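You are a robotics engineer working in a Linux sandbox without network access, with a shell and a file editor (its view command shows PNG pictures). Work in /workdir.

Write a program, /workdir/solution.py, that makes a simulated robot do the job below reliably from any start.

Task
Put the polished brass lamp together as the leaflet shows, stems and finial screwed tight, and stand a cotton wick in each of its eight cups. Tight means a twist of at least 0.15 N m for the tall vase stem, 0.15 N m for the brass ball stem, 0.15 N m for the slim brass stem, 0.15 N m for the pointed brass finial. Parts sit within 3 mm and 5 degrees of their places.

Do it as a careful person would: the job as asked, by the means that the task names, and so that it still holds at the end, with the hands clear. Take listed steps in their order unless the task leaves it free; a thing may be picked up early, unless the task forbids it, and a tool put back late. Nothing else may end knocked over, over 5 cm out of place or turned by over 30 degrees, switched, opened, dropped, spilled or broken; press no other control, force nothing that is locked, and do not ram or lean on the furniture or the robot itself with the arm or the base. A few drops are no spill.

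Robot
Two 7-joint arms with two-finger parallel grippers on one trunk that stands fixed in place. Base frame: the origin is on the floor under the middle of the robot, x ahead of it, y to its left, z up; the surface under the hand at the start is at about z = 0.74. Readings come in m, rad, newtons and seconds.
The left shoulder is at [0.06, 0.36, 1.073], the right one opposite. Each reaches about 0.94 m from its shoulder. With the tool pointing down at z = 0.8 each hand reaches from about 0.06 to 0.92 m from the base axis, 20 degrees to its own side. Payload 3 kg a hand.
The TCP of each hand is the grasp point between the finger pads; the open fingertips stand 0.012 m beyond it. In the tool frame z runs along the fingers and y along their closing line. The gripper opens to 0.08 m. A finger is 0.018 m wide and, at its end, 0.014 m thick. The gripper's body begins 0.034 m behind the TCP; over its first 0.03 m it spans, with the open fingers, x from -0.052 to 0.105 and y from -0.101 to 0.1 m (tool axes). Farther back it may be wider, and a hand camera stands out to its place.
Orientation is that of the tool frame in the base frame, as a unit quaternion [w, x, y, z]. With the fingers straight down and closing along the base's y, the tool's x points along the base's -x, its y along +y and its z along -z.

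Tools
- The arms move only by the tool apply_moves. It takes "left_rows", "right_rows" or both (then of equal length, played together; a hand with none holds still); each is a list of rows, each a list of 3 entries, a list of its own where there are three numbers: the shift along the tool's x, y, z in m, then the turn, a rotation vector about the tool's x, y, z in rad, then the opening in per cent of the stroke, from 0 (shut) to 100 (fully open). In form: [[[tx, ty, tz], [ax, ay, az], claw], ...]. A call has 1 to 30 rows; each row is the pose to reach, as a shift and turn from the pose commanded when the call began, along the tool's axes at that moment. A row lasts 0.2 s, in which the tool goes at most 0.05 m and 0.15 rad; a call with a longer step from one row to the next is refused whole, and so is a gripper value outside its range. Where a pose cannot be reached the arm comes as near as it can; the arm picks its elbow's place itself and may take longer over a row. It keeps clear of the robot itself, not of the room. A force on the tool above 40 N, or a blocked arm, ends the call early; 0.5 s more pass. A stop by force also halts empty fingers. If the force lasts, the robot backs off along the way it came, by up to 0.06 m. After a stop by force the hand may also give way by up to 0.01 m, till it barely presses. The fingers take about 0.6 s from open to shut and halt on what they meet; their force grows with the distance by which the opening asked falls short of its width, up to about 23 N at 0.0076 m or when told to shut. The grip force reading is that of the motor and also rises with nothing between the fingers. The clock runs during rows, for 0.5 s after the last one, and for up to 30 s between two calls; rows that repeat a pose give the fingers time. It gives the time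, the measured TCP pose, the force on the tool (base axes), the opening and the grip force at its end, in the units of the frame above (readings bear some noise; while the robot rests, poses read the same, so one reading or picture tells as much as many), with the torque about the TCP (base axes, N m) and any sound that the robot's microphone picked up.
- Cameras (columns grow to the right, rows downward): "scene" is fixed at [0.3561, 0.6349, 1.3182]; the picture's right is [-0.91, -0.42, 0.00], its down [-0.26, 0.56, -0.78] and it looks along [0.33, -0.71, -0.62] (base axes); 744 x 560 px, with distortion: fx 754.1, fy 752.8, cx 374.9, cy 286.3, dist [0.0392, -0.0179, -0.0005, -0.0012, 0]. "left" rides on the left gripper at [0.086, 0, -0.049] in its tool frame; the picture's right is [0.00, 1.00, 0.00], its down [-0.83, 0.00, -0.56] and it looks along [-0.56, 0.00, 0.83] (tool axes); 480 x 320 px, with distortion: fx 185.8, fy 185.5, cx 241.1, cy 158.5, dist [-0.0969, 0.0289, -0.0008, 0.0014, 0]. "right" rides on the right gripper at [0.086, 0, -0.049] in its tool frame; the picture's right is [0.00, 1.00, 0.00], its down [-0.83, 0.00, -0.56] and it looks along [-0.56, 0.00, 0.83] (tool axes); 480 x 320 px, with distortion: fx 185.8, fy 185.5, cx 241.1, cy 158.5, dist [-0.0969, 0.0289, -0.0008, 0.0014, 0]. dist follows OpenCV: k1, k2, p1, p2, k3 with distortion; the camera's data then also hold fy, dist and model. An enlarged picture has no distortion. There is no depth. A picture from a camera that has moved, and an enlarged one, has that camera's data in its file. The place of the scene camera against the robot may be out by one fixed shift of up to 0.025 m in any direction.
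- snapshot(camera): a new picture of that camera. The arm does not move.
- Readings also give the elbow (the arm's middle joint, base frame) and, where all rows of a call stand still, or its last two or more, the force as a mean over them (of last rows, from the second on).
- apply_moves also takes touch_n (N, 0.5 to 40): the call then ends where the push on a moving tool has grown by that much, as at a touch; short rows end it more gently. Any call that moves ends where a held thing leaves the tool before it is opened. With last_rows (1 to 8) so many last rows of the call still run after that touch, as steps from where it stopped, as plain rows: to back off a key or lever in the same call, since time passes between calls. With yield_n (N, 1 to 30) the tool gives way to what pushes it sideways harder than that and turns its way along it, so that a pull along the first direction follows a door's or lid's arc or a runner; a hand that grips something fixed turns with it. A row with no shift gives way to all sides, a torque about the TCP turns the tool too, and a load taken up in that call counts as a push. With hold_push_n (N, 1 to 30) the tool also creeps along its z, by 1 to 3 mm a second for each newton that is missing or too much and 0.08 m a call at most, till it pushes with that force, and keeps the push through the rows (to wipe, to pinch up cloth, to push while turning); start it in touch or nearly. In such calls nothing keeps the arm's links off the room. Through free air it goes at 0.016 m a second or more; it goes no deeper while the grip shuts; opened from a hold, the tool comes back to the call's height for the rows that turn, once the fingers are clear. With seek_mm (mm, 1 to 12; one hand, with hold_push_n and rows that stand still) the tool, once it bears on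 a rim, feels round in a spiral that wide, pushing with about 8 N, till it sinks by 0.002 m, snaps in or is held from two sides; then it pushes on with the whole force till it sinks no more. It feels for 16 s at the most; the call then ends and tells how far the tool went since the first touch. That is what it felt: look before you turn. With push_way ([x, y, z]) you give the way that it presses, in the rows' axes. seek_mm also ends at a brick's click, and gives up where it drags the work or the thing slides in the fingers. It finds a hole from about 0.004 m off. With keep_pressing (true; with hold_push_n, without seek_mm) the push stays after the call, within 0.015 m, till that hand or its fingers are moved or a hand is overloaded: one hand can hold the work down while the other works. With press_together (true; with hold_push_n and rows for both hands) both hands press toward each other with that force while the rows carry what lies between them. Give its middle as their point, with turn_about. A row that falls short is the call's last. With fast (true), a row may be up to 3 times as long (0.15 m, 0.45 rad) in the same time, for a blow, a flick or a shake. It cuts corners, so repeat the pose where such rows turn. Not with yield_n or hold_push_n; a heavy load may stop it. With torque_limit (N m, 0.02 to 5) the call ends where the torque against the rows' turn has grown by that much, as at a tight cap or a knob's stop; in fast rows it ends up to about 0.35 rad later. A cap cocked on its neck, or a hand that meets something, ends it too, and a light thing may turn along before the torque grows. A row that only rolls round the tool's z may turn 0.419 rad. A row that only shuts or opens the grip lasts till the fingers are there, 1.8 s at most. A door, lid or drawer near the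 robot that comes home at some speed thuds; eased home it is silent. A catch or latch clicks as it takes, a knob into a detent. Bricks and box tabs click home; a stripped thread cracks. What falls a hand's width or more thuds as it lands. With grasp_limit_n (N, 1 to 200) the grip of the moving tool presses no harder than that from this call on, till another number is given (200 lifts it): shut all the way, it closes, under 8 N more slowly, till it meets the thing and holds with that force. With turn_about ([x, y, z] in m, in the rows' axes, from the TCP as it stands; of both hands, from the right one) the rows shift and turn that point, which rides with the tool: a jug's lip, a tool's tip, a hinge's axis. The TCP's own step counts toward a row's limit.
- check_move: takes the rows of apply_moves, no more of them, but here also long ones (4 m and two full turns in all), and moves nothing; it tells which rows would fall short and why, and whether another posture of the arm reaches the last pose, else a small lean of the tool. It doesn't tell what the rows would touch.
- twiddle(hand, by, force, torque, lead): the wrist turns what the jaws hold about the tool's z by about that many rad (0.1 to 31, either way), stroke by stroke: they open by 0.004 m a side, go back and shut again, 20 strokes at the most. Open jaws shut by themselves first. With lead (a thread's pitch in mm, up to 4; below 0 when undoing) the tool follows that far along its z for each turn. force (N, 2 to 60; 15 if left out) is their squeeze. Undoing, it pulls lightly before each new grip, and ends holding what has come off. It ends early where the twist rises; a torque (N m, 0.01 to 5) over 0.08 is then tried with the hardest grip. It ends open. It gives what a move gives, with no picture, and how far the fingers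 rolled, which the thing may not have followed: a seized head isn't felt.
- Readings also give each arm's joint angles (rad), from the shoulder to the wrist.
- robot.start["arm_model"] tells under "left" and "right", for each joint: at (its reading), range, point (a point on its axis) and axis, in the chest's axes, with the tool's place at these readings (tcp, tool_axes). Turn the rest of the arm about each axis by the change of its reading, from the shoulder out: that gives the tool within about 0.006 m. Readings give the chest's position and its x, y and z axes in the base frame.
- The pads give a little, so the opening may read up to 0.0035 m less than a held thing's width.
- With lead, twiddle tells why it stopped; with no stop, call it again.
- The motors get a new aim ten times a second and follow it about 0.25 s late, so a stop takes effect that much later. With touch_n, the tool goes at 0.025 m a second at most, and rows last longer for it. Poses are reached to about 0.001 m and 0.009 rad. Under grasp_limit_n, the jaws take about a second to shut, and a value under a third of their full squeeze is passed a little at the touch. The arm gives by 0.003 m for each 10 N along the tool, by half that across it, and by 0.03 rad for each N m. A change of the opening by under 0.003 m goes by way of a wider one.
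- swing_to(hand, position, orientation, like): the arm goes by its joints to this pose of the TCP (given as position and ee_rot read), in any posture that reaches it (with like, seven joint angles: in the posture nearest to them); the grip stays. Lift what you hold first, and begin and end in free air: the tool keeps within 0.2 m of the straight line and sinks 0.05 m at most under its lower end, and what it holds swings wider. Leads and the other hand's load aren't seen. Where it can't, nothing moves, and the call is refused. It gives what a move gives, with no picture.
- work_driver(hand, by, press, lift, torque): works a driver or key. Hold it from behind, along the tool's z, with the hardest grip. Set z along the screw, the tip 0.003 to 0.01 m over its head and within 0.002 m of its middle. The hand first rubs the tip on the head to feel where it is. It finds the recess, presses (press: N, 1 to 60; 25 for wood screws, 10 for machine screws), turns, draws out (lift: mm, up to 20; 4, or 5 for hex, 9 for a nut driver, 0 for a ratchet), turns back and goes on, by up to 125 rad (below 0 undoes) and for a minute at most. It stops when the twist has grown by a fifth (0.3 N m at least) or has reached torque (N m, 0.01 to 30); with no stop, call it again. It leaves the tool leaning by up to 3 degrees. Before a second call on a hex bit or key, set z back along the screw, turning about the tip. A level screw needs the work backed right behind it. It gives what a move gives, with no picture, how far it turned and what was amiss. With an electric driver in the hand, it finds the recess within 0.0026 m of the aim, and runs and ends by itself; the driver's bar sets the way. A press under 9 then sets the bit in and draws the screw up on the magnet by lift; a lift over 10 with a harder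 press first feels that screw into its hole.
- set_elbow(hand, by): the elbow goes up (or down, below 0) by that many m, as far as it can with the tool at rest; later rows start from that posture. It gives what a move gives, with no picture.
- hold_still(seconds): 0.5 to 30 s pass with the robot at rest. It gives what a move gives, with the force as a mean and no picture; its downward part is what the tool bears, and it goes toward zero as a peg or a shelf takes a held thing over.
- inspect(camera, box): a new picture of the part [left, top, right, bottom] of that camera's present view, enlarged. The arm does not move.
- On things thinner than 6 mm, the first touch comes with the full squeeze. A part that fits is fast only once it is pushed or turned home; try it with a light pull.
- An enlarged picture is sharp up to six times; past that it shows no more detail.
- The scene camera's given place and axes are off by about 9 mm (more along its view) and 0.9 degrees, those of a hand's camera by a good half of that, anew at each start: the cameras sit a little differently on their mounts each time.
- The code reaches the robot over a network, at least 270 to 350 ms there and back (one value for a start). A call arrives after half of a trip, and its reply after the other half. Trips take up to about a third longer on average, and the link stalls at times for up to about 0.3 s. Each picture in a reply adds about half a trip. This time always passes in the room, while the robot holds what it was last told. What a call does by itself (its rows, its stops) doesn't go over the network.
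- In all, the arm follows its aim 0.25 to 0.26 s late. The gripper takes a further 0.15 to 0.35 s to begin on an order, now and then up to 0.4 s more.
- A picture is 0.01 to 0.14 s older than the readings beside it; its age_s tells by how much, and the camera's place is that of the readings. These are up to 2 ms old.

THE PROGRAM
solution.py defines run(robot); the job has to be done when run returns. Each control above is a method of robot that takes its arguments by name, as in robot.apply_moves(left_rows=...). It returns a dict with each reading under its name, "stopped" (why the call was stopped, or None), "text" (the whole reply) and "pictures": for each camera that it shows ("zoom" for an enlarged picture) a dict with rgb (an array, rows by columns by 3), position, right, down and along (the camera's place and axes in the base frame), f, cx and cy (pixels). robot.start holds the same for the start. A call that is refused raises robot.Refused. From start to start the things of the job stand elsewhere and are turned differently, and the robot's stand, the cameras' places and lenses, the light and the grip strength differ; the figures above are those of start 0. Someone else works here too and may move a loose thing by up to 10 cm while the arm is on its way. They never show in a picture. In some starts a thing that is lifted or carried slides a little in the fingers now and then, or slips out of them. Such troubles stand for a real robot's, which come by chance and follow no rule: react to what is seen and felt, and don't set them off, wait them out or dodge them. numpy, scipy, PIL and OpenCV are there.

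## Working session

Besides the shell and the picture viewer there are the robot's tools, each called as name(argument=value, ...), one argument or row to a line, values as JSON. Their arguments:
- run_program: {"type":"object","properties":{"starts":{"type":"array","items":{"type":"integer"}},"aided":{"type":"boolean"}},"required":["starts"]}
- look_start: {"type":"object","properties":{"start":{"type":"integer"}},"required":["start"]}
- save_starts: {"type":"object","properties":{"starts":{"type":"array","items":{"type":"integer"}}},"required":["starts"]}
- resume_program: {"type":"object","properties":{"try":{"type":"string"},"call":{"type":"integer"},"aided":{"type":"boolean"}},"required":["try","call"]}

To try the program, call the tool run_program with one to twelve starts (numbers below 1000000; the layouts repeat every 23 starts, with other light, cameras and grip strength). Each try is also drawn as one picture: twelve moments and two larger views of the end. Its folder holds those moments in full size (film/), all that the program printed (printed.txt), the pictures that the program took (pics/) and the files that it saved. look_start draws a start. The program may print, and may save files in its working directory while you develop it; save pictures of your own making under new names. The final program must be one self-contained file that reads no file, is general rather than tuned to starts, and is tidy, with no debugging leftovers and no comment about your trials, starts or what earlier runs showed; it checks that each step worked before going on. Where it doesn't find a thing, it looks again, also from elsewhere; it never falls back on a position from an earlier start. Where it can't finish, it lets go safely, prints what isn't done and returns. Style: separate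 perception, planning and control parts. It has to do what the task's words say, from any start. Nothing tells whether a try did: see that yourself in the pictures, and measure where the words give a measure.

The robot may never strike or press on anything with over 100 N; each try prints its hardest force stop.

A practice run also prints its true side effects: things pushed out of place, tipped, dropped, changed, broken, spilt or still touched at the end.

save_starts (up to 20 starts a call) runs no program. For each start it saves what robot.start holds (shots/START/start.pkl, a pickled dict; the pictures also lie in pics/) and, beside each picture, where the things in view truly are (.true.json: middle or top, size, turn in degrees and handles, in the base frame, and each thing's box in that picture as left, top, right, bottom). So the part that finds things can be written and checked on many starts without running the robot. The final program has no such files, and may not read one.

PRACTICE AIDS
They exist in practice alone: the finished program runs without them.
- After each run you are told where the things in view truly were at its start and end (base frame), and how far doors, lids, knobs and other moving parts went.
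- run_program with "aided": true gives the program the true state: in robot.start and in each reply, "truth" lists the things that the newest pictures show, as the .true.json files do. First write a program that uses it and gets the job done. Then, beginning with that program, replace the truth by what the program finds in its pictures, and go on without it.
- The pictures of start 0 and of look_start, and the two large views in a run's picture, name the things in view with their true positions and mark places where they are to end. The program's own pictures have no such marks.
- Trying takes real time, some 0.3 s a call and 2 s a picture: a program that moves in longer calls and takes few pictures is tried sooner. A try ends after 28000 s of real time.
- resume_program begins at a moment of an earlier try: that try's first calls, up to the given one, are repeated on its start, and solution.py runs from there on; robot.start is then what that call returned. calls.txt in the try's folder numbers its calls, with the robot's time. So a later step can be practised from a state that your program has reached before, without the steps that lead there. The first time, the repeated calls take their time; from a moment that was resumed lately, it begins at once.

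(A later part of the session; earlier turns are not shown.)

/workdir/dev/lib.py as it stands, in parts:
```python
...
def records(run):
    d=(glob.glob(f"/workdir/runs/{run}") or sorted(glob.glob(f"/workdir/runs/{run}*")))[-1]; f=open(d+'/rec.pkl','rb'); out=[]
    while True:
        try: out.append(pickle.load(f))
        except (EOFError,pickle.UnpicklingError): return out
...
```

```bash
cd /workdir && cat dev/hook.py dev/lib.py dev/mock.py dev/m1.py dev/tr.py dev/v1.py
```

```text
# ---- dev hook ----
import pickle as _pk, time as _tm, traceback as _tb, os as _os, io as _io, zlib as _zl
_LOG=open('log.txt','w'); _REC=open('rec.pkl','wb')
def log(*a):
    print(*a,file=_LOG); _LOG.flush()
def _fmt(a):
    if isinstance(a,Thing): return a.part.name.replace(' ','_')+str((a.pose.at*1000).round(1))
    if isinstance(a,Pose): return 'P'+str((a.at*1000).round(1))+str(np.degrees(Rotation.from_matrix(a.axes if a.axes[2,2]>0 else FINGERS_DOWN@a.axes).as_rotvec()).round(1))
    if isinstance(a,np.ndarray): return str((a*1000).round(2))
    if isinstance(a,float): return '%.4g'%a
    return str(a)
def note(*a): log('>',*map(_fmt,a))
np.set_printoptions(suppress=True)
def _pack(r):
    r=dict(r)
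    if r.get('pictures'): r['pictures']={k:dict(p,rgb=cv2.imencode('.png',p['rgb'],[cv2.IMWRITE_PNG_COMPRESSION,1])[1]) for k,p in r['pictures'].items()}
    return r
class _Rec:
    def __init__(s,robot):
        s._r=robot; s.start=robot.start; s.Refused=robot.Refused; s.n=0; s.truth=robot.start.get('truth'); s.tag=''
        _pk.dump(('start',{},_pack(robot.start),''),_REC)
    def __getattr__(s,name):
        def call(**kw):
            s.n+=1
            try: r=getattr(s._r,name)(**kw)
            except s.Refused as e:
                log(s.n,name,'REFUSED',e); _pk.dump((name,kw,str(e),s.tag),_REC); _REC.flush(); raise
            _pk.dump((name,kw,_pack(r),s.tag),_REC); _REC.flush()
            if r.get('truth'): s.truth=r['truth']
            side=kw.get('hand') or ('left' if 'left_rows' in kw else 'right')
            o={k:v for k,v in kw.items() if not k.endswith('rows')}
            if 'time' in r and name not in('snapshot','inspect'):
                g=lambda k:r[side+'_'+k]
                ex=[l for l in r['text'].split('\n') if not l.startswith(('time','left_','right_','chest','truth')) and 'joints allow' not in l]
                log(f"#{s.n} {r['time']:.0f}s {name[:5]} {side[0]} n{len(kw.get(side+'_rows',[]))}",g('position'),'F',g('ft_force'),'w',g('grip_width'),g('grip_force'),o or '',[e[:110] for e in ex] or '')
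            else: log(f"#{s.n} {name}")
            return r
        return call
class _Saver(_pk.Pickler):
    def persistent_id(s,o):
        if isinstance(o,type) and globals().get(o.__name__) is o and o.__module__==__name__: return ('class',o.__name__)
        if isinstance(o,Part): return ('part',o.name)
        if isinstance(o,Arm): return ('arm',o.side)
        if isinstance(o,_Rec): return ('robot',0)
        if isinstance(o,View): return ('none',0)
class _Loader(_pk.Unpickler):
    def persistent_load(s,p):
        k,n=p
        return {'class':lambda:globals()[n],'part':lambda:next(q for q in (*BRASS_PARTS,WICK) if q.name==n),'arm':lambda:ARMS[n],'robot':lambda:globals().get('ROBOT'),'none':lambda:None}[k]()
def _load(path): return _Loader(_io.BytesIO(_zl.decompress(open(path,'rb').read()))).load()
_step=Job.step; _SAVED=[-1]
def _saving_step(job):
    if ROBOT.n!=_SAVED[0]:
        _SAVED[0]=ROBOT.n; b=_io.BytesIO(); c=job.bench.clutter; f=c.field; c.field=None
        _Saver(b).dump(job); c.field=f; open(f'ck{ROBOT.n}.z','wb').write(_zl.compress(b.getvalue(),1))
        log('== checkpoint',ROBOT.n,'cpu %.0f'%_tm.process_time())
    return _step(job)
Job.step=_saving_step
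def _restore(path):
    job=_load(path); c=job.bench.clutter; c.__init__(c.heights,c.open_table==0); return job
_run=run
def run(robot):
    global ROBOT
    ROBOT=_Rec(robot); t=_tm.process_time()
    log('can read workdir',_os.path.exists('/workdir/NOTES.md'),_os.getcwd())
    try:
        if globals().get('RESUME'):
            ROBOT.n=int(RESUME.split('/ck')[-1][:-2]); _restore(RESUME).build()
        else: _run(ROBOT)
    except Exception:
        log(_tb.format_exc()); print('CRASH',_tb.format_exc()[-200:])
    log('cpu',_tm.process_time()-t)
import sys,pickle,glob,os
for f in sorted(glob.glob('/workdir/src/*.py')): exec(compile(open(f).read(),f,'exec'))
from PIL import Image,ImageDraw
np.set_printoptions(precision=4,suppress=True,linewidth=160)
BYNAME={'brass lamp foot':FOOT,'brass bell collar':COLLAR,'flat brass ring':RING,'five-cup oil dish':DISH5,'three-cup oil dish':DISH3,'cotton wick':WICK,'tall vase stem':VASE,'brass ball stem':BALL,'slim brass stem':SLIM,'pointed brass finial':FINIAL}
def tpose(t): return upright(t['centre'][0],t['centre'][1],t['foot_top_z'][0],np.radians(t['yaw']))
def overlay(view,models,k=1,col=(0,255,255)):
    im=cv2.resize(view.rgb,None,fx=k,fy=k,interpolation=cv2.INTER_CUBIC) if k!=1 else view.rgb.copy()
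    for m in models:
        p,n,l=m.edges(view,[o for o in models if o is not m]); px=(view.project(m.pose.outward(p))+.5)*k-.5
        for q,li in zip(px,l): cv2.circle(im,tuple(np.round(q*8).astype(int)),6,col if li else (255,0,255),-1,cv2.LINE_AA,3)
    return im
def sheet(ims,nc=3,name='sheet',labels=None):
    h=max(i.shape[0] for i in ims); w=max(i.shape[1] for i in ims)
    S=Image.new('RGB',(w*nc,h*((len(ims)+nc-1)//nc)))
    for k,i in enumerate(ims):
        if i.ndim==2: i=np.dstack([np.clip(i*255,0,255).astype(np.uint8)]*3)
        a=Image.fromarray(i)
        if labels: ImageDraw.Draw(a).text((3,3),str(labels[k]),fill=(0,255,0))
        S.paste(a,(k%nc*w,k//nc*h))
    S.save(f'/workdir/tmp/{name}.png')
def load9(s):
    S=pickle.load(open(f'/workdir/runs/009_start{s}/shots.pkl','rb'))
    cams={c:Camera() for c in SIDES}
    for x in S[1:]:
        st=x["st"];c=x["cam"];q=st[c+"_ee_rot"]
        x["view"]=View(x["pic"],cams[c],[Fingers(Pose(np.array(st[c+"_position"]),Rotation.from_quat(q[1:]+q[:1]).as_matrix()),0.08,0.006)])
    for c in SIDES:
        px=np.concatenate([x['pic']['rgb'][:150,100:380].reshape(-1,3) for x in S[1:] if x['cam']==c and x['tag']=='survey']).astype(float)
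        px=px[(px.sum(1)>90)&(px.sum(1)<400)]
        g=np.median(px/px.mean(1,keepdims=True),0); cams[c].grey=g.astype(np.float32)
    return S[0]['truth'],S[1:],cams
def records(run):
    d=(glob.glob(f"/workdir/runs/{run}") or sorted(glob.glob(f"/workdir/runs/{run}*")))[-1]; f=open(d+'/rec.pkl','rb'); out=[]
    while True:
        try: out.append(pickle.load(f))
        except (EOFError,pickle.UnpicklingError): return out
def unpack(r):
    if isinstance(r,dict) and r.get('pictures'): r=dict(r,pictures={k:dict(p,rgb=cv2.imdecode(p['rgb'],1)) for k,p in r['pictures'].items()})
    return r
def rviews(run,cams=None):
    cams=cams or {c:Camera() for c in SIDES}; rd={}; out=[]
    for n,(name,kw,r,tag) in enumerate(records(run)):
        if isinstance(r,str): continue
        rd.update({k:v for k,v in r.items() if k!='pictures'})
        if name in('snapshot','inspect') and kw['camera']!='scene':
            c=kw['camera']; q=rd[c+'_ee_rot']; tool=Pose(np.array(rd[c+'_position']),Rotation.from_quat(q[1:]+q[:1]).as_matrix())
            v=View(list(unpack(r)['pictures'].values())[0],cams[c],[Fingers(tool,rd[c+'_grip_width']+.002)])
            v.tag,v.n,v.side,v.tool,v.truth=tag,n,c,tool,r.get('truth'); out.append(v)
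    return out,cams
def cal9(s):
    T,S,cams=load9(s)
    th={t['name']:Thing(BYNAME[t['name']],tpose(t)) for t in T if 'wick' not in t['name']}
    sg=[(x['view'],th[x['tag'].split(' ',1)[1]]) for x in S if x['tag'].startswith(('zoom','cal')) and 'wick' not in x['tag']]
    return T,S,cams,th,calibrate(sg,.74)
def topview(P,tb=.74,k=2.):
    im=np.zeros((int(880/k),int(1400/k),3),np.uint8); P=P[np.argsort(P[:,2])]
    h=np.clip((P[:,2]-tb)/.32,0,1); c=cv2.applyColorMap((h*255).astype(np.uint8)[:,None],cv2.COLORMAP_TURBO)[:,0,::-1]
    r=np.clip(((1.12-P[:,0])*1000/k).astype(int),0,im.shape[0]-1); q=np.clip(((.7-P[:,1])*1000/k).astype(int),0,im.shape[1]-1)
    im[r,q]=c
    return im
class Replay:
    class Refused(Exception): pass
    def __init__(s,run):
        s.R=records(run); s.start=unpack(s.R[0][2]); s.n=0; s.truth=s.start.get('truth'); s.tag=''
    def __getattr__(s,name):
        if name.startswith('_'): raise AttributeError(name)
        def call(**kw):
            s.n+=1
            if s.n>=len(s.R): raise EOFError('replay ended')
            n,k,r,_=s.R[s.n]
            if n!=name: raise EOFError(f'replay diverged at {s.n}: {n} vs {name}')
            if isinstance(r,str): raise s.Refused(r)
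            return unpack(r)
        return call
def log(*a): pass
PN={p.name:p for p in BRASS_PARTS+(WICK,)}
def part_named(n): return PN[n]
import copyreg; copyreg.pickle(Part,lambda p:(part_named,(p.name,)))
def keepof(s): return pickle.load(open(f'/workdir/tmp/k{s}.pkl','rb'))
def note(*a): pass
import io,zlib
class Loader(pickle.Unpickler):
    def persistent_load(s,p):
        k,n=p
        return {'class':lambda:globals()[n],'part':lambda:PN[n],'arm':lambda:ARMS[n],'robot':lambda:globals().get('ROBOT'),'none':lambda:None}[k]()
def checkpoint(run,n=None):
    d=sorted(glob.glob(f"/workdir/runs/{run}"))[-1]; ns=sorted(int(f.split('/ck')[-1][:-2]) for f in glob.glob(d+'/ck*.z'))
    n=ns[0] if n is None else ns[n] if n<0 else n
    job=Loader(io.BytesIO(zlib.decompress(open(f'{d}/ck{n}.z','rb').read()))).load(); c=job.bench.clutter; c.__init__(c.heights,c.open_table==0); return job
def benchmap(b,k=3,site=None):
    h=b.clutter.heights; im=cv2.applyColorMap((np.clip(h/.3,0,1)*255).astype(np.uint8),cv2.COLORMAP_TURBO)[...,::-1].copy(); im[h==0]=40; im[(h==0)&(b.clutter.open_table==0)]=110
    im=cv2.resize(im[::-1,::-1],None,fx=k,fy=k,interpolation=cv2.INTER_NEAREST); H,W=h.shape
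    px=lambda p:(int((W-.5-(p[1]-AREA[0,1])/.005)*k),int((H-.5-(p[0]-AREA[0,0])/.005)*k))
    for t in b.loose+b.lamp.parts[:1]: cv2.circle(im,px(t.pose.at),int(t.part.radius/.005*k),(255,255,255) if t.part is WICK else (255,200,0),-1 if t.part is WICK else 1)
    for a in ARMS.values(): cv2.circle(im,px(a.shoulder),int(.79/.005*k),(0,120,0),1)
    if site is not None: cv2.circle(im,px(site),int(.068/.005*k),(255,0,255),1)
    return im[:,int(10*k):-int(10*k)]
# crude kinematic stand-in for the robot, to catch logic errors offline
import copy
class Mock:
    class Refused(Exception): pass
    def __init__(s,things,seed=0):
        s.rng=np.random.default_rng(seed); s.things=things; s.t=0; s.truth=None
        s.cmd={k:ARMS[k].rest for k in SIDES}; s.err={k:np.zeros(3) for k in SIDES}; s.w={k:.08 for k in SIDES}; s.hold={k:None for k in SIDES}
        s.cam=Pose(np.array([.086,0,-.049]),Rotation.from_matrix(np.array([[0,1,0],[-.83,0,-.56],[-.56,0,.83]]).T).as_matrix())
        s.start=s.reply(); s.events=[]
    def pose(s,k): return s.cmd[k].shifted(s.err[k])
    def reply(s,stopped=None,**x):
        r=dict(time=s.t,stopped=stopped,text=stopped or '',pictures={},**x)
        for k in SIDES:
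            p=s.pose(k); q=Rotation.from_matrix(p.axes).as_quat()
            r.update({k+'_position':p.at.round(4).tolist(),k+'_ee_rot':[q[3],*q[:3]],k+'_grip_width':round(s.w[k],4),k+'_grip_force':20. if s.hold[k] else 0.,k+'_ft_force':[0,0,0],k+'_ft_torque':[0,0,0],k+'_elbow':ARMS[k].joints(*stacked([p]))[1][0].tolist()})
        return r
    def floor(s,t):
        z=TABLE_Z+t.pose.at[2]-min(t.pose.outward(o.rings(24).reshape(-1,3))[:,2].min() for o in t.part.solids)
        for o in s.things:
            if o is t or any(h and h[0] is o for h in s.hold.values()) or o.pose.at[2]>t.pose.at[2]-.003: continue
            d=apart(o.pose.at,t.pose.at)
            if t.part is WICK:
                for c in o.part.cups:
                    if apart(o.pose.outward(np.array(c)),t.pose.at)<.003: z=max(z,o.pose.at[2]+c[2])
            elif d<.02:
                z=max(z,o.pose.at[2]+o.part.seat+(.005 if t.part.lead and not getattr(t,'tight',0) else 0))
                if (o.part.lead or o.part is FOOT) and d>.001 and t.pose.at[2]>o.pose.at[2]+o.part.height-.0015: z=max(z,o.pose.at[2]+o.part.height)
        return z
    def apply_moves(s,left_rows=None,right_rows=None,touch_n=None,**o):
        k='left' if left_rows else 'right'; rows=left_rows or right_rows; a=s.cmd[k]; stop=None
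        if len(rows)>30: raise s.Refused('too many rows')
        P=[a]+[a@Pose(np.array(r[0]),turn(r[1])) for r in rows]
        for p,q in zip(P,P[1:]):
            if np.linalg.norm(p.at-q.at)>.05 or np.linalg.norm(Rotation.from_matrix(p.axes.T@q.axes).as_rotvec())>.15: raise s.Refused('step too long')
        if np.linalg.norm(P[-1].at-a.at)>.003 and not touch_n: s.err[k]=s.rng.normal(0,.0004,3)
        for p in P[1:]:
            s.cmd[k]=p; s.t+=.2
            if s.hold[k]:
                t,h=s.hold[k]; t.pose=s.pose(k)@h; z=s.floor(t)
                if t.pose.at[2]<z-(.0003 if touch_n else .004):
                    s.cmd[k]=p.shifted(UP*(z-t.pose.at[2])); t.pose=s.pose(k)@h
                    stop='the push grew by as much as was asked' if touch_n else 'force passed its limit at 40 N'; break
        want=rows[-1][2]*.0008; p=s.pose(k)
        if s.hold[k] and want>s.w[k]+.002:
            t=s.hold[k][0]; s.hold[k]=None; z=s.floor(t)
            if t.pose.at[2]-z>.004 or t.pose.tilt>.15: log('MOCK: dropped',t.part.name,t.pose.at[2]-z,t.pose.tilt)
            t.pose=upright(*t.pose.at[:2],s.floor(Thing(t.part,upright(*t.pose.at))) if t.pose.at[2]-z>.03 else z,t.pose.yaw)
        if not s.hold[k]:
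            was=s.w[k]; s.w[k]=want
            for t in s.things:
                g=p.inward(t.pose.outward(UP*t.part.grip_height))
                if want<t.part.grip_width<was+.003 and abs(g[0])<.012 and abs(g[2])<.014 and abs(g[1])<.008:
                    t.pose=t.pose.shifted(-g[1]*p.axes[:,1]); s.hold[k]=(t,p.inverse()@t.pose); s.w[k]=t.part.grip_width-.001; break
        for e in s.events: stop=e(s,k) or stop
        s.t+=1; return s.reply(stop)
    def twiddle(s,hand,by,**o):
        p=s.pose(hand); s.hold[hand]=None
        t=min((t for t in s.things if t.part.lead),key=lambda t:np.linalg.norm(t.pose.outward(UP*t.part.grip_height)-p.at))
        d=0 if getattr(t,'tight',0) else .005; t.tight=1; t.pose=t.pose.shifted(-UP*d); s.cmd[hand]=s.cmd[hand].shifted(-UP*d); s.w[hand]=t.part.grip_width+.008; s.t+=100*d/.005+5
        return s.reply('the twist at the wrist rose to the torque asked for',**{'fingers rolled':d*4000,'strokes':10})
    def set_elbow(s,**o): return s.reply()
    def hold_still(s,**o): return s.reply()
    def picture(s,k,box):
        c=s.pose(k)@s.cam; z=480/(box[2]-box[0])
        pic=dict(position=c.at,right=c.axes[:,0],down=c.axes[:,1],along=c.axes[:,2],f=186*z,cx=(240-box[0])*z,cy=(160-box[1])*z,rgb=np.full((320,480,3),70,np.uint8))
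        v=View(pic,Camera()); Q=[]
        for t in s.things:
            if v.pose.inward(t.middle)[2]<.03: continue
            for o in t.part.solids:
                R=t.pose.outward(o.rings(24)); px=np.round(v.project(R)*8).astype(np.int32)
                if (px.max((0,1))<0).any() or (px.min((0,1))>(3840,2560)).any(): continue
                for i in range(len(R)-1):
                    col=np.array((235,235,230) if t.part is WICK else (190,140,40))*(.75+.25*o.normals[i,1])
                    for j in range(24):
                        Q.append((-np.linalg.norm((R[i,j]+R[i+1,j-1])/2-c.at),np.array([px[i,j],px[i,j-1],px[i+1,j-1],px[i+1,j]]),col.tolist()))
        for _,q,col in sorted(Q,key=lambda x:x[0]): cv2.fillConvexPoly(pic['rgb'],q,col,shift=3)
        s.t+=.5; return pic
    def snapshot(s,camera): return dict(s.reply(),pictures={camera:s.picture(camera,[0,0,480,320])})
    def inspect(s,camera,box): return dict(s.reply(),pictures={'zoom':s.picture(camera,box)})
exec(open('/workdir/dev/lib.py').read())
b=pickle.load(open(f'/workdir/tmp/b{sys.argv[1]}.pkl','rb'))
os.makedirs('/workdir/tmp/mock',exist_ok=True); os.chdir('/workdir/tmp/mock')
exec(open('/workdir/dev/hook.py').read()); exec(open('/workdir/dev/mock.py').read())
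M=Mock([Thing(t.part,t.pose) for t in b.loose+b.lamp.parts]); ROBOT=_Rec(M)
job=Job(ROBOT); job.bench=job.scout.bench=b; job.site=b.choose_site()
for h in job.hands.values(): h.camera.margin=.0025
job.build(); print('done',M.t,ROBOT.n)
# print changes of the true state through a run
exec(open('/workdir/dev/lib.py').read())
R=records(sys.argv[1]); last={}; keys=sys.argv[2:]
for n,(name,kw,r,tag) in enumerate(R):
    if isinstance(r,str) or not r.get('truth'): continue
    for t in r['truth']:
        if 'wick' in t['name'] or (keys and not any(k in t['name'] for k in keys)): continue
        v=(tuple(t['centre']),t['yaw'],tuple(t['foot_top_z']))
        o=last.get(t['name'])
        if o is None or np.abs(np.array(o[0])-v[0]).max()>.0015 or abs(o[1]-v[1])>1.5:
            if o: print(n,name,t['name'],v,{k:x for k,x in t.items() if k not in('name','centre','yaw','foot_top_z','size','box','boxes')})
            last[t['name']]=v
exec(open('/workdir/dev/lib.py').read())
ims=[];labs=[]
for a in sys.argv[1:]:
    run,ns=a.split(':'); V,_=rviews(run)
    for n in ns.split(','):
        v=V[int(n)] if int(n)<0 else next(v for v in V if v.n==int(n)); ims.append(v.rgb); labs.append(f'{run} #{v.n}')
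sheet(ims,3,labels=labs)
```

View /workdir/start0/pics/000_scene.png

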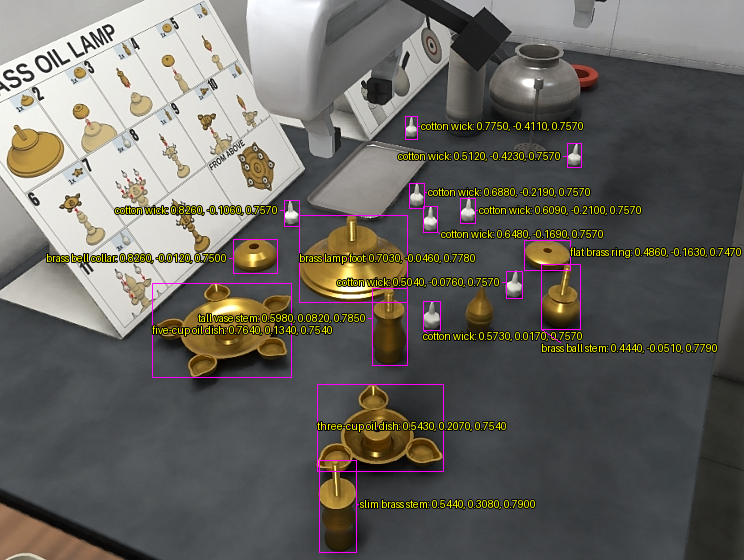

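```bash
cd /workdir && ls runs | tail -20; ls runs/015_start11 | head -20; grep -n -E "PART|twidd|peck|rest|hover" runs/015_start11/log.txt | cut -c1-260 | head -70
```

```text
009_start3
009_start7
010_start9
011_start8
012_start9
013_start8
014_start1
014_start16
014_start18
014_start2
014_start4
014_start7
015_start0
015_start10
015_start11
015_start3
015_start5
015_start6
015_start8
015_start9
calls.txt
ck157.z
ck173.z
ck189.z
ck207.z
ck225.z
ck247.z
ck276.z
ck307.z
ck332.z
ck357.z
ck377.z
ck394.z
ck411.z
ck428.z
ck448.z
ck476.z
ck501.z
ck562.z
ck581.z
264:> PART bell_collar[ 499.4 -130.1  740. ] right 0.4894
287:> hover [0.35 1.21 0.  ]
289:> hover [-0.65 -0.69  0.  ]
291:> hover [-0.35  0.01 -0.  ]
293:> peck False [ 0.65 -0.19 -4.46]
295:> rest [  0.48  -0.48 -30.96] 3.973e-05
301:> PART tall_vase_stem[ 416. -100.  740.] left 0.368
326:> hover [ 1.08 -0.7   0.  ]
328:> hover [-0.52  0.4  -0.  ]
330:> peck True [-0.9   0.67 -1.91]
335:> hover [ 0.78 -0.9  -0.  ]
337:> hover [-0.32  0.3  -0.  ]
339:> peck False [-0.22  0.5  -4.01]
341:> rest [-0.11  0.49 -6.01] -8.089e-06
343:#273 656s twidd l n0 [0.6113, 0.0599, 0.8675] F [-0.1, 0.0, 0.1] w 0.048 0.1 {'hand': 'left', 'by': 31, 'force': 15, 'torque': 0.25, 'lead': 1.75} ['fingers rolled: 18.71', 'strokes: 8', 'stopped: the twist at the wrist rose to the torque asked for']
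349:> PART flat_ring[ 411.8 -179.5  740. ] right 0.5387
374:> hover [ 0.77  0.74 -0.  ]
376:> hover [-0.03 -2.06  0.  ]
378:> hover [-0.43  0.84  0.  ]
380:> hover [ 0.47 -0.36  0.  ]
382:> peck True [ 0.57  0.74 -1.24]
387:> hover [-0.49  1.38 -0.  ]
389:> hover [-0.59 -2.52 -0.  ]
391:> hover [0.51 0.28 0.  ]
393:> peck True [ 0.31  0.78 -3.85]
395:> rest [ -0.35   0.66 -24.85] 0.0001517
401:> PART ball_stem[ 471.5 -347.6  740. ] right 0.4173
424:> hover [-1.1   0.23  0.  ]
426:> hover [1.02 0.4  0.  ]
428:> hover [-0.78 -0.7   0.  ]
430:> hover [ 0.82 -0.2   0.  ]
432:> peck False [ 0.39 -0.64 -3.96]
434:> rest [ 0.28 -0.01 -6.06] -5.751e-05
436:#328 841s twidd r n0 [0.6111, 0.0598, 0.9315] F [0.7, 0.2, 0.6] w 0.0484 0.0 {'hand': 'right', 'by': 31, 'force': 15, 'torque': 0.25, 'lead': 1.5} ['fingers rolled: 17.628', 'strokes: 7']
437:#329 881s twidd r n0 [0.6111, 0.0596, 0.9314] F [0.2, 0.3, 0.1] w 0.0481 0.0 {'hand': 'right', 'by': 31, 'force': 15, 'torque': 0.25, 'lead': 1.5} ['fingers rolled: 3.979', 'strokes: 4', 'stopped: the twist at the wrist rose to the torque asked for']
443:> PART five-cup_dish[814.7 311.8 740. ] left 0.4258
469:> hover [ 0.39 -0.84 -0.  ]
471:> hover [-0.17  1.58 -0.  ]
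473:> hover [-0.97 -0.72 -0.  ]
475:> hover [-0.27  0.81 -0.  ]
477:> peck False [ 0.53  0.11 -4.66]
479:> rest [  0.93   0.11 -39.86] -0.0008632
507:> hover [ 1.39 -0.97 -0.  ]
509:> hover [-1.71  0.63  0.  ]
511:> hover [-0.18  0.06  0.  ]
540:> hover [ 0.09 -0.54  0.  ]
569:> hover [ 0.21 -0.64 -0.  ]
598:> hover [-0.07 -0.41  0.  ]
627:> hover [-0.41  1.3  -0.  ]
629:> hover [-0.22 -0.82  0.  ]
631:> hover [ 0.58 -0.62 -0.  ]
633:> hover [ 0.48 -0.72 -0.  ]
641:> PART slim_stem[537.1 199.5 740. ] left 0.5591
668:> hover [ 1.08 -0.41 -0.  ]
670:> hover [-1.39  0.43  0.  ]
672:> hover [0.51 0.73 0.  ]
674:> hover [-0.59 -0.47 -0.  ]
676:> peck False [ 0.11 -0.44 -2.96]
678:> rest [ 0.11 -1.24 -8.26] -0.002255
680:#472 1264s twidd l n0 [0.6109, 0.061, 1.0214] F [0.4, 0.5, -0.3] w 0.0449 0.1 {'hand': 'left', 'by': 31, 'force': 15, 'torque': 0.25, 'lead': 1.25} ['fingers rolled: 19.548', 'strokes: 7']
681:#473 1303s twidd l n0 [0.6112, 0.0598, 1.0214] F [-0.3, -0.6, -0.5] w 0.0453 0.1 {'hand': 'left', 'by': 31, 'force': 15, 'torque': 0.25, 'lead': 1.25} ['fingers rolled: 4.747', 'strokes: 4', 'stopped: the twist at the wrist rose to the torque asked for']
687:> PART three-cup_dish[411.3 220.5 740. ] left 0.4838
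709:> hover [0.21 0.34 0.  ]
711:> peck True [ 0.61  0.54 -1.88]
716:> hover [-0.39  1.04  0.  ]
718:> hover [ 0.41 -0.66 -0.  ]
720:> hover [-0.39 -0.06 -0.  ]
722:> peck False [ 0.51 -0.26 -4.48]
724:> rest [  0.51  -0.36 -39.28] -0.0002792
730:> PART finial[439.4 -33.1 740. ] left 0.3902
```

```bash
cd /workdir && for s in 0 3 5 6 8 9 10 11; do echo "== $s"; grep -E "grasp_limit_n': 200" runs/015_start$s/log.txt | sed -E 's/.* w ([0-9.]+) ([0-9.]+).*/\1:\2/' | tr '\n' ' '; echo; grep -E "twidd" runs/015_start$s/log.txt | sed -E "s/\{'hand.*'lead': ([0-9.]+)\}/lead \1/; s/F \[[^]]*\]//; s/the twist at the wrist rose to the//" | cut -c1-200; done; cat runs/015_start9/printed.txt | tail -30
```

```text
== 0
0.0541:22.8 
== 3
0.0298:30.1 0.0255:30.4 
== 5
0.0113:28.4 0.0556:28.3 
== 6
0.0554:27.2 0.031:27.0 
#189 480s twidd l n0 [0.6166, -0.0272, 0.8656]  w 0.0484 0.1 lead 1.75 ['fingers rolled: 19.548', 'strokes: 7']
#190 503s twidd l n0 [0.6161, -0.0273, 0.8649]  w 0.0484 0.1 lead 1.75 ['fingers rolled: 0.384', 'strokes: 2', 'stopped:  torque asked for']
== 8
0.0302:27.4 0.0113:28.6 0.0552:27.8 0.0316:27.9 0.0551:28.0 0.0313:27.8 0.025:27.9 
#295 695s twidd l n0 [0.6506, 0.0012, 0.868]  w 0.049 0.1 lead 1.75 ['fingers rolled: 19.373', 'strokes: 7']
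#296 718s twidd l n0 [0.6507, 0.0008, 0.8682]  w 0.0491 0.0 lead 1.75 ['fingers rolled: 0.035', 'strokes: 2', 'stopped:  torque asked for']
#346 892s twidd r n0 [0.6506, 0.0008, 0.9303]  w 0.0484 0.1 lead 1.5 ['fingers rolled: 17.453', 'strokes: 7']
#347 948s twidd r n0 [0.6504, 0.0006, 0.9311]  w 0.0484 0.1 lead 1.5 ['fingers rolled: 6.37', 'strokes: 6', 'stopped:  torque asked for']
== 9
0.0289:33.0 0.0114:32.8 0.054:32.9 0.0314:32.7 0.0554:32.9 0.0311:32.8 0.0253:32.9 0.0289:33.5 
#243 583s twidd l n0 [0.6223, -0.0503, 0.8677]  w 0.0489 0.1 lead 1.75 ['fingers rolled: 19.373', 'strokes: 7']
#244 607s twidd l n0 [0.6221, -0.0502, 0.8679]  w 0.0488 0.1 lead 1.75 ['fingers rolled: 0.017', 'strokes: 2', 'stopped:  torque asked for']
#297 781s twidd r n0 [0.622, -0.0514, 0.9321]  w 0.0484 0.0 lead 1.5 ['fingers rolled: 17.628', 'strokes: 7']
#298 820s twidd r n0 [0.622, -0.0506, 0.932]  w 0.0484 0.1 lead 1.5 ['fingers rolled: 3.56', 'strokes: 4', 'stopped:  torque asked for']
#445 1207s twidd l n0 [0.6218, -0.0509, 1.0222]  w 0.0455 0.1 lead 1.25 ['fingers rolled: 19.199', 'strokes: 7']
#446 1270s twidd l n0 [0.6216, -0.0507, 1.0232]  w 0.0455 0.1 lead 1.25 ['fingers rolled: 12.566', 'strokes: 5']
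#447 1340s twidd l n0 [0.6209, -0.0513, 1.0238]  w 0.0454 0.0 lead 1.25 ['fingers rolled: 15.708', 'strokes: 6']
#448 1408s twidd l n0 [0.6216, -0.0502, 1.0242]  w 0.0451 0.0 lead 1.25 ['fingers rolled: 15.882', 'strokes: 6']
== 10

== 11
0.055:38.9 0.0115:38.4 0.0552:39.4 0.0308:39.4 0.055:39.2 0.0311:39.1 0.0257:39.4 0.0291:39.4 0.0253:39.3 0.0301:38.8 
#273 656s twidd l n0 [0.6113, 0.0599, 0.8675]  w 0.048 0.1 lead 1.75 ['fingers rolled: 18.71', 'strokes: 8', 'stopped:  torque asked for']
#328 841s twidd r n0 [0.6111, 0.0598, 0.9315]  w 0.0484 0.0 lead 1.5 ['fingers rolled: 17.628', 'strokes: 7']
#329 881s twidd r n0 [0.6111, 0.0596, 0.9314]  w 0.0481 0.0 lead 1.5 ['fingers rolled: 3.979', 'strokes: 4', 'stopped:  torque asked for']
#472 1264s twidd l n0 [0.6109, 0.061, 1.0214]  w 0.0449 0.1 lead 1.25 ['fingers rolled: 19.548', 'strokes: 7']
#473 1303s twidd l n0 [0.6112, 0.0598, 1.0214]  w 0.0453 0.1 lead 1.25 ['fingers rolled: 4.747', 'strokes: 4', 'stopped:  torque asked for']
#557 1551s twidd l n0 [0.611, 0.0595, 1.0775]  w 0.0475 0.0 lead 1.0 ['fingers rolled: 19.548', 'strokes: 7']
#558 1617s twidd l n0 [0.6106, 0.0598, 1.0759]  w 0.047 0.0 lead 1.0 ['fingers rolled: 15.359', 'strokes: 6']
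#559 1653s twidd l n0 [0.6108, 0.0599, 1.0759]  w 0.0461 0.1 lead 1.0 ['fingers rolled: 3.211', 'strokes: 4', 'stopped:  torque asked for']
CRASH t
    self.screw(thing)
    ~~~~~~~~~~^^^^^^^
  File "solution.py", line 1936, in screw
    raise Trouble(f"the {part.name} does not come tight")
<run_path>.Trouble: the slim stem does not come tight
```

```bash
cd /workdir && cat > dev/q1.py <<'EOF'
exec(open('/workdir/dev/lib.py').read())
R=records(sys.argv[1])
for n,(name,kw,r,tag) in enumerate(R):
    if name=='twiddle':
        print(n,kw); print('\n'.join(l[:300] for l in r['text'].split('\n') if not l.startswith(('chest','truth','left_j','right_j','left_el','right_el'))))
        for t in r.get('truth') or []:
            if 'slim' in t['name'] or 'foot' in t['name']: print(t)
EOF
python dev/q1.py 015_start9 | tail -60
```

```text
446 {'hand': 'left', 'by': 31, 'force': 15, 'torque': 0.25, 'lead': 1.25}
time: 1270.0
left_position: [0.6216, -0.0507, 1.0232]
left_ee_rot: [0.0, 0.87, -0.493, 0.001]
left_ft_force: [0.5, 0.2, 0.8]
left_mean force: [0.09, -0.15, -0.03]
left_ft_torque: [-0.01, 0.0, -0.03]
left_grip_width: 0.0455
left_grip_force: 0.1
right_position: [0.3808, -0.4427, 1.0992]
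right_ee_rot: [-0.001, -0.002, 1.0, 0.003]
right_ft_force: [-0.3, 0.6, -0.2]
right_mean force: [-0.01, 0.26, 0.01]
right_ft_torque: [0.0, 0.0, 0.0]
right_grip_width: 0.0322
right_grip_force: 0.0
fingers rolled: 12.566
strokes: 5
{'name': 'brass lamp foot', 'centre': [0.622, -0.051, 0.778], 'size': [0.136, 0.136, 0.076], 'yaw': 63.0, 'tilt': 0, 'foot_top_z': [0.74, 0.816]}
{'name': 'slim brass stem', 'centre': [0.622, -0.051, 1.002], 'size': [0.03, 0.029, 0.101], 'yaw': 155.0, 'tilt': 0, 'foot_top_z': [0.952, 1.053]}
447 {'hand': 'left', 'by': 31, 'force': 15, 'torque': 0.25, 'lead': 1.25}
time: 1340.3
left_position: [0.6209, -0.0513, 1.0238]
left_ee_rot: [-0.003, 0.872, -0.489, 0.004]
left_ft_force: [0.3, -0.3, 0.1]
left_mean force: [0.54, 0.48, -0.07]
left_ft_torque: [-0.01, 0.0, 0.01]
left_grip_width: 0.0454
left_grip_force: 0.0
right_position: [0.3808, -0.4427, 1.0992]
right_ee_rot: [-0.001, -0.002, 1.0, 0.003]
right_ft_force: [-0.5, 0.4, -0.3]
right_mean force: [0.04, -0.04, -0.04]
right_ft_torque: [0.02, -0.01, 0.02]
right_grip_width: 0.0322
right_grip_force: 0.1
fingers rolled: 15.708
strokes: 6
{'name': 'brass lamp foot', 'centre': [0.622, -0.051, 0.778], 'size': [0.136, 0.136, 0.076], 'yaw': 63.0, 'tilt': 0, 'foot_top_z': [0.74, 0.816]}
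{'name': 'slim brass stem', 'centre': [0.622, -0.051, 1.002], 'size': [0.03, 0.029, 0.101], 'yaw': 153.0, 'tilt': 0, 'foot_top_z': [0.952, 1.053]}
448 {'hand': 'left', 'by': 31, 'force': 15, 'torque': 0.25, 'lead': 1.25}
time: 1408.2
left_position: [0.6216, -0.0502, 1.0242]
left_ee_rot: [0.0, 0.826, -0.564, 0.006]
left_ft_force: [-0.2, 1.1, -0.4]
left_mean force: [0.14, 0.01, -0.07]
left_ft_torque: [0.04, 0.02, -0.04]
left_grip_width: 0.0451
left_grip_force: 0.0
right_position: [0.3808, -0.4427, 1.0992]
right_ee_rot: [-0.001, -0.002, 1.0, 0.003]
right_ft_force: [0.0, 0.2, -0.6]
right_mean force: [0.06, -0.21, -0.02]
right_ft_torque: [-0.02, 0.0, 0.01]
right_grip_width: 0.0322
right_grip_force: 0.1
fingers rolled: 15.882
strokes: 6
{'name': 'brass lamp foot', 'centre': [0.622, -0.051, 0.778], 'size': [0.136, 0.136, 0.076], 'yaw': 63.0, 'tilt': 0, 'foot_top_z': [0.74, 0.816]}
{'name': 'slim brass stem', 'centre': [0.622, -0.051, 1.002], 'size': [0.03, 0.029, 0.101], 'yaw': 153.0, 'tilt': 0, 'foot_top_z': [0.952, 1.053]}
```

```bash
cd /workdir && awk '/PART slim/,0' runs/015_start9/log.txt | cut -c1-220 | head -50; awk '/PART slim/,/PART three/' runs/015_start11/log.txt | cut -c1-220 | tail -12; cat > dev/q2.py <<'EOF'
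exec(open('/workdir/dev/lib.py').read())
R=records(sys.argv[1])
for n,(name,kw,r,tag) in enumerate(R):
    if n in range(int(sys.argv[2]),int(sys.argv[3])) and not isinstance(r,str):
        print(n,name,[(t['centre'],t['yaw'],t['tilt'],t['foot_top_z']) for t in r.get('truth') or [] if sys.argv[4] in t['name']])
EOF
python dev/q2.py 015_start9 440 450 slim;  python dev/q2.py 015_start11 468 478 slim
```

```text
> PART slim_stem[629.7 289.9 740. ] left 0.3905
#427 1102s apply r n18 [0.3807, -0.4428, 1.0992] F [0.2, 0.2, -0.4] w 0.0322 0.1  
#428 1105s apply l n13 [0.6285, 0.2904, 0.919] F [0.9, 0.0, 0.4] w 0.0436 0.0  
#429 inspect
> sight slim_stem[629.7 289.9 740. ] P[630.2 290.1 740. ][ 0.   0.  29.9] 0.8592
#430 1108s apply l n7 [0.6312, 0.2905, 0.8427] F [-0.3, 0.4, -0.5] w 0.0436 0.2  
#431 inspect
> sight slim_stem[630.2 290.1 740. ] P[630.3 290.  740. ][ 0.   0.  29.9] 0.8431
> both slim_stem[630.3 290.  740. ] P[630.6 290.  739.4][ 0.   0.  29.9] 0.8644
#432 1112s apply l n9 [0.6315, 0.2898, 0.8084] F [0.0, 0.0, 0.8] w 0.0436 0.1 {'touch_n': 6} 
#433 1113s apply l n1 [0.6315, 0.2898, 0.8084] F [-0.2, -0.2, 0.0] w 0.0289 33.5 {'grasp_limit_n': 200} 
#434 inspect
> gripped slim_stem[630.3 290.  740. ] P[630.  290.1 740. ][ 0.   0.  29.9] 0.8
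> held slim_stem[630.  290.1 740. ] P[ 1.7  0.  68.1][-0.2  0.1 39.8] 0.8
#435 1116s apply l n7 [0.6307, 0.29, 0.8156] F [0.3, -0.7, -2.5] w 0.0289 32.7  
#436 1119s apply l n10 [0.631, 0.2901, 0.919] F [0.2, 0.6, -2.9] w 0.0289 32.9  
#437 1124s apply l n23 [0.624, -0.0488, 1.0719] F [0.9, 0.7, -2.4] w 0.0289 33.3  
#438 inspect
> hold slim_stem[ 622.8  -47.2 1003.5] P[ 623.3  -47.9 1002.4][-0.   0.4  0.1] 0.7983 0.7353 0.001413 P[ 0.8 -0.2 69.2][-0.3  0.4 39.8]
#439 inspect
> sight five-cup_dish[622.3 -49.2 924. ] P[622.7 -50.2 924. ][  0.    0.  100.1] 0.7827
> stud ball_stem[622.7 -50.2 884. ] P[622.6 -50.2 884. ][0.  0.  0.1] 0.235
#440 1128s apply l n6 [0.6237, -0.0514, 1.0567] F [0.4, -0.8, -2.0] w 0.0289 33.5  
#441 1131s apply l n10 [0.6241, -0.0516, 1.0329] F [-0.5, -0.4, -1.7] w 0.0289 33.2  
> hover [ 0.33 -0.16 -0.  ]
#442 1134s apply l n8 [0.6243, -0.0516, 1.0278] F [-1.1, -0.7, -3.0] w 0.0289 33.3 {'touch_n': 2.5} 
> peck False [ 0.53 -0.16 -3.31]
#443 1135s apply l n3 [0.6236, -0.0524, 1.0244] F [0.0, 0.4, 2.5] w 0.0288 32.5 {'touch_n': 8} 
> rest [-0.04 -1.01 -6.71] -0.0007089
#444 1137s apply l n1 [0.6236, -0.0524, 1.0244] F [-0.6, 0.9, 0.3] w 0.0377 0.1  
#445 1207s twidd l n0 [0.6218, -0.0509, 1.0222] F [0.1, 1.1, 0.3] w 0.0455 0.1 {'hand': 'left', 'by': 31, 'force': 15, 'torque': 0.25, 'lead': 1.25} ['fingers rolled: 19.199', 'strokes: 7']
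#446 1270s twidd l n0 [0.6216, -0.0507, 1.0232] F [0.5, 0.2, 0.8] w 0.0455 0.1 {'hand': 'left', 'by': 31, 'force': 15, 'torque': 0.25, 'lead': 1.25} ['fingers rolled: 12.566', 'strokes: 5']
#447 1340s twidd l n0 [0.6209, -0.0513, 1.0238] F [0.3, -0.3, 0.1] w 0.0454 0.0 {'hand': 'left', 'by': 31, 'force': 15, 'torque': 0.25, 'lead': 1.25} ['fingers rolled: 15.708', 'strokes: 6']
#448 1408s twidd l n0 [0.6216, -0.0502, 1.0242] F [-0.2, 1.1, -0.4] w 0.0451 0.0 {'hand': 'left', 'by': 31, 'force': 15, 'torque': 0.25, 'lead': 1.25} ['fingers rolled: 15.882', 'strokes: 6']
Traceback (most recent call last):
  File "solution.py", line 2127, in run
    else: _run(ROBOT)
          ~~~~^^^^^^^
  File "solution.py", line 2057, in run
    job.build()
    ~~~~~~~~~^^
  File "solution.py", line 2046, in build
    self.step()
    ~~~~~~~~~^^
  File "solution.py", line 2115, in _saving_step
    return _step(job)
  File "solution.py", line 2036, in step
    return self.add_part(BRASS_PARTS[len(lamp.parts)])
           ~~~~~~~~~~~~~^^^^^^^^^^^^^^^^^^^^^^^^^^^^^^
  File "solution.py", line 2010, in add_part
> peck False [ 0.11 -0.44 -2.96]
#470 1194s apply l n4 [0.6101, 0.0606, 1.0235] F [0.4, -2.2, 2.3] w 0.0291 39.3 {'touch_n': 8} 
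> rest [ 0.11 -1.24 -8.26] -0.002255
#471 1196s apply l n1 [0.6101, 0.0606, 1.0235] F [-0.5, -0.9, -0.7] w 0.0379 0.2  
#472 1264s twidd l n0 [0.6109, 0.061, 1.0214] F [0.4, 0.5, -0.3] w 0.0449 0.1 {'hand': 'left', 'by': 31, 'force': 15, 'torque': 0.25, 'lead': 1.25} ['fingers rolled: 19.548', 'strokes: 7']
#473 1303s twidd l n0 [0.6112, 0.0598, 1.0214] F [-0.3, -0.6, -0.5] w 0.0453 0.1 {'hand': 'left', 'by': 31, 'force': 15, 'torque': 0.25, 'lead': 1.25} ['fingers rolled: 4.747', 'strokes: 4', 'stopped: the twist at the wr
#474 1305s apply l n1 [0.6112, 0.0598, 1.0214] F [-0.5, 0.2, 0.5] w 0.0443 0.0  
#475 1307s apply l n7 [0.6111, 0.0599, 1.0668] F [-0.3, -0.8, 0.1] w 0.0443 0.1  
#476 inspect
> sight slim_stem[610.6  60.5 952. ] P[611.9  59.8 952. ][ 0.  0. 30.] 0.8827
== checkpoint 476 cpu 165
> PART three-cup_dish[411.3 220.5 740. ] left 0.4838
440 apply_moves [([0.622, -0.05, 1.039], 171.0, 0, [0.988, 1.09])]
441 apply_moves [([0.622, -0.05, 1.015], 171.0, 0, [0.964, 1.066])]
442 apply_moves [([0.623, -0.05, 1.01], 171.0, 0, [0.959, 1.06])]
443 apply_moves [([0.622, -0.051, 1.006], 170.0, 0, [0.956, 1.057])]
444 apply_moves [([0.622, -0.051, 1.006], 170.0, 0, [0.956, 1.057])]
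445 twiddle [([0.622, -0.051, 1.002], 161.0, 0, [0.952, 1.053])]
446 twiddle [([0.622, -0.051, 1.002], 155.0, 0, [0.952, 1.053])]
447 twiddle [([0.622, -0.051, 1.002], 153.0, 0, [0.952, 1.053])]
448 twiddle [([0.622, -0.051, 1.002], 153.0, 0, [0.952, 1.053])]
468 apply_moves [([0.611, 0.061, 1.017], -135.0, 0, [0.966, 1.067])]
469 apply_moves [([0.611, 0.061, 1.012], -135.0, 0, [0.961, 1.062])]
470 apply_moves [([0.611, 0.06, 1.006], -134.0, 0, [0.956, 1.057])]
471 apply_moves [([0.611, 0.06, 1.006], -134.0, 0, [0.956, 1.057])]
472 twiddle [([0.611, 0.06, 1.002], -148.0, 0, [0.952, 1.053])]
473 twiddle [([0.611, 0.06, 1.002], -155.0, 0, [0.952, 1.053])]
474 apply_moves [([0.611, 0.06, 1.002], -155.0, 0, [0.952, 1.053])]
475 apply_moves [([0.611, 0.06, 1.002], -155.0, 0, [0.952, 1.053])]
476 inspect [([0.611, 0.06, 1.002], -155.0, 0, [0.952, 1.053])]
477 apply_moves [([0.611, 0.06, 1.002], -155.0, 0, [0.952, 1.053])]
```

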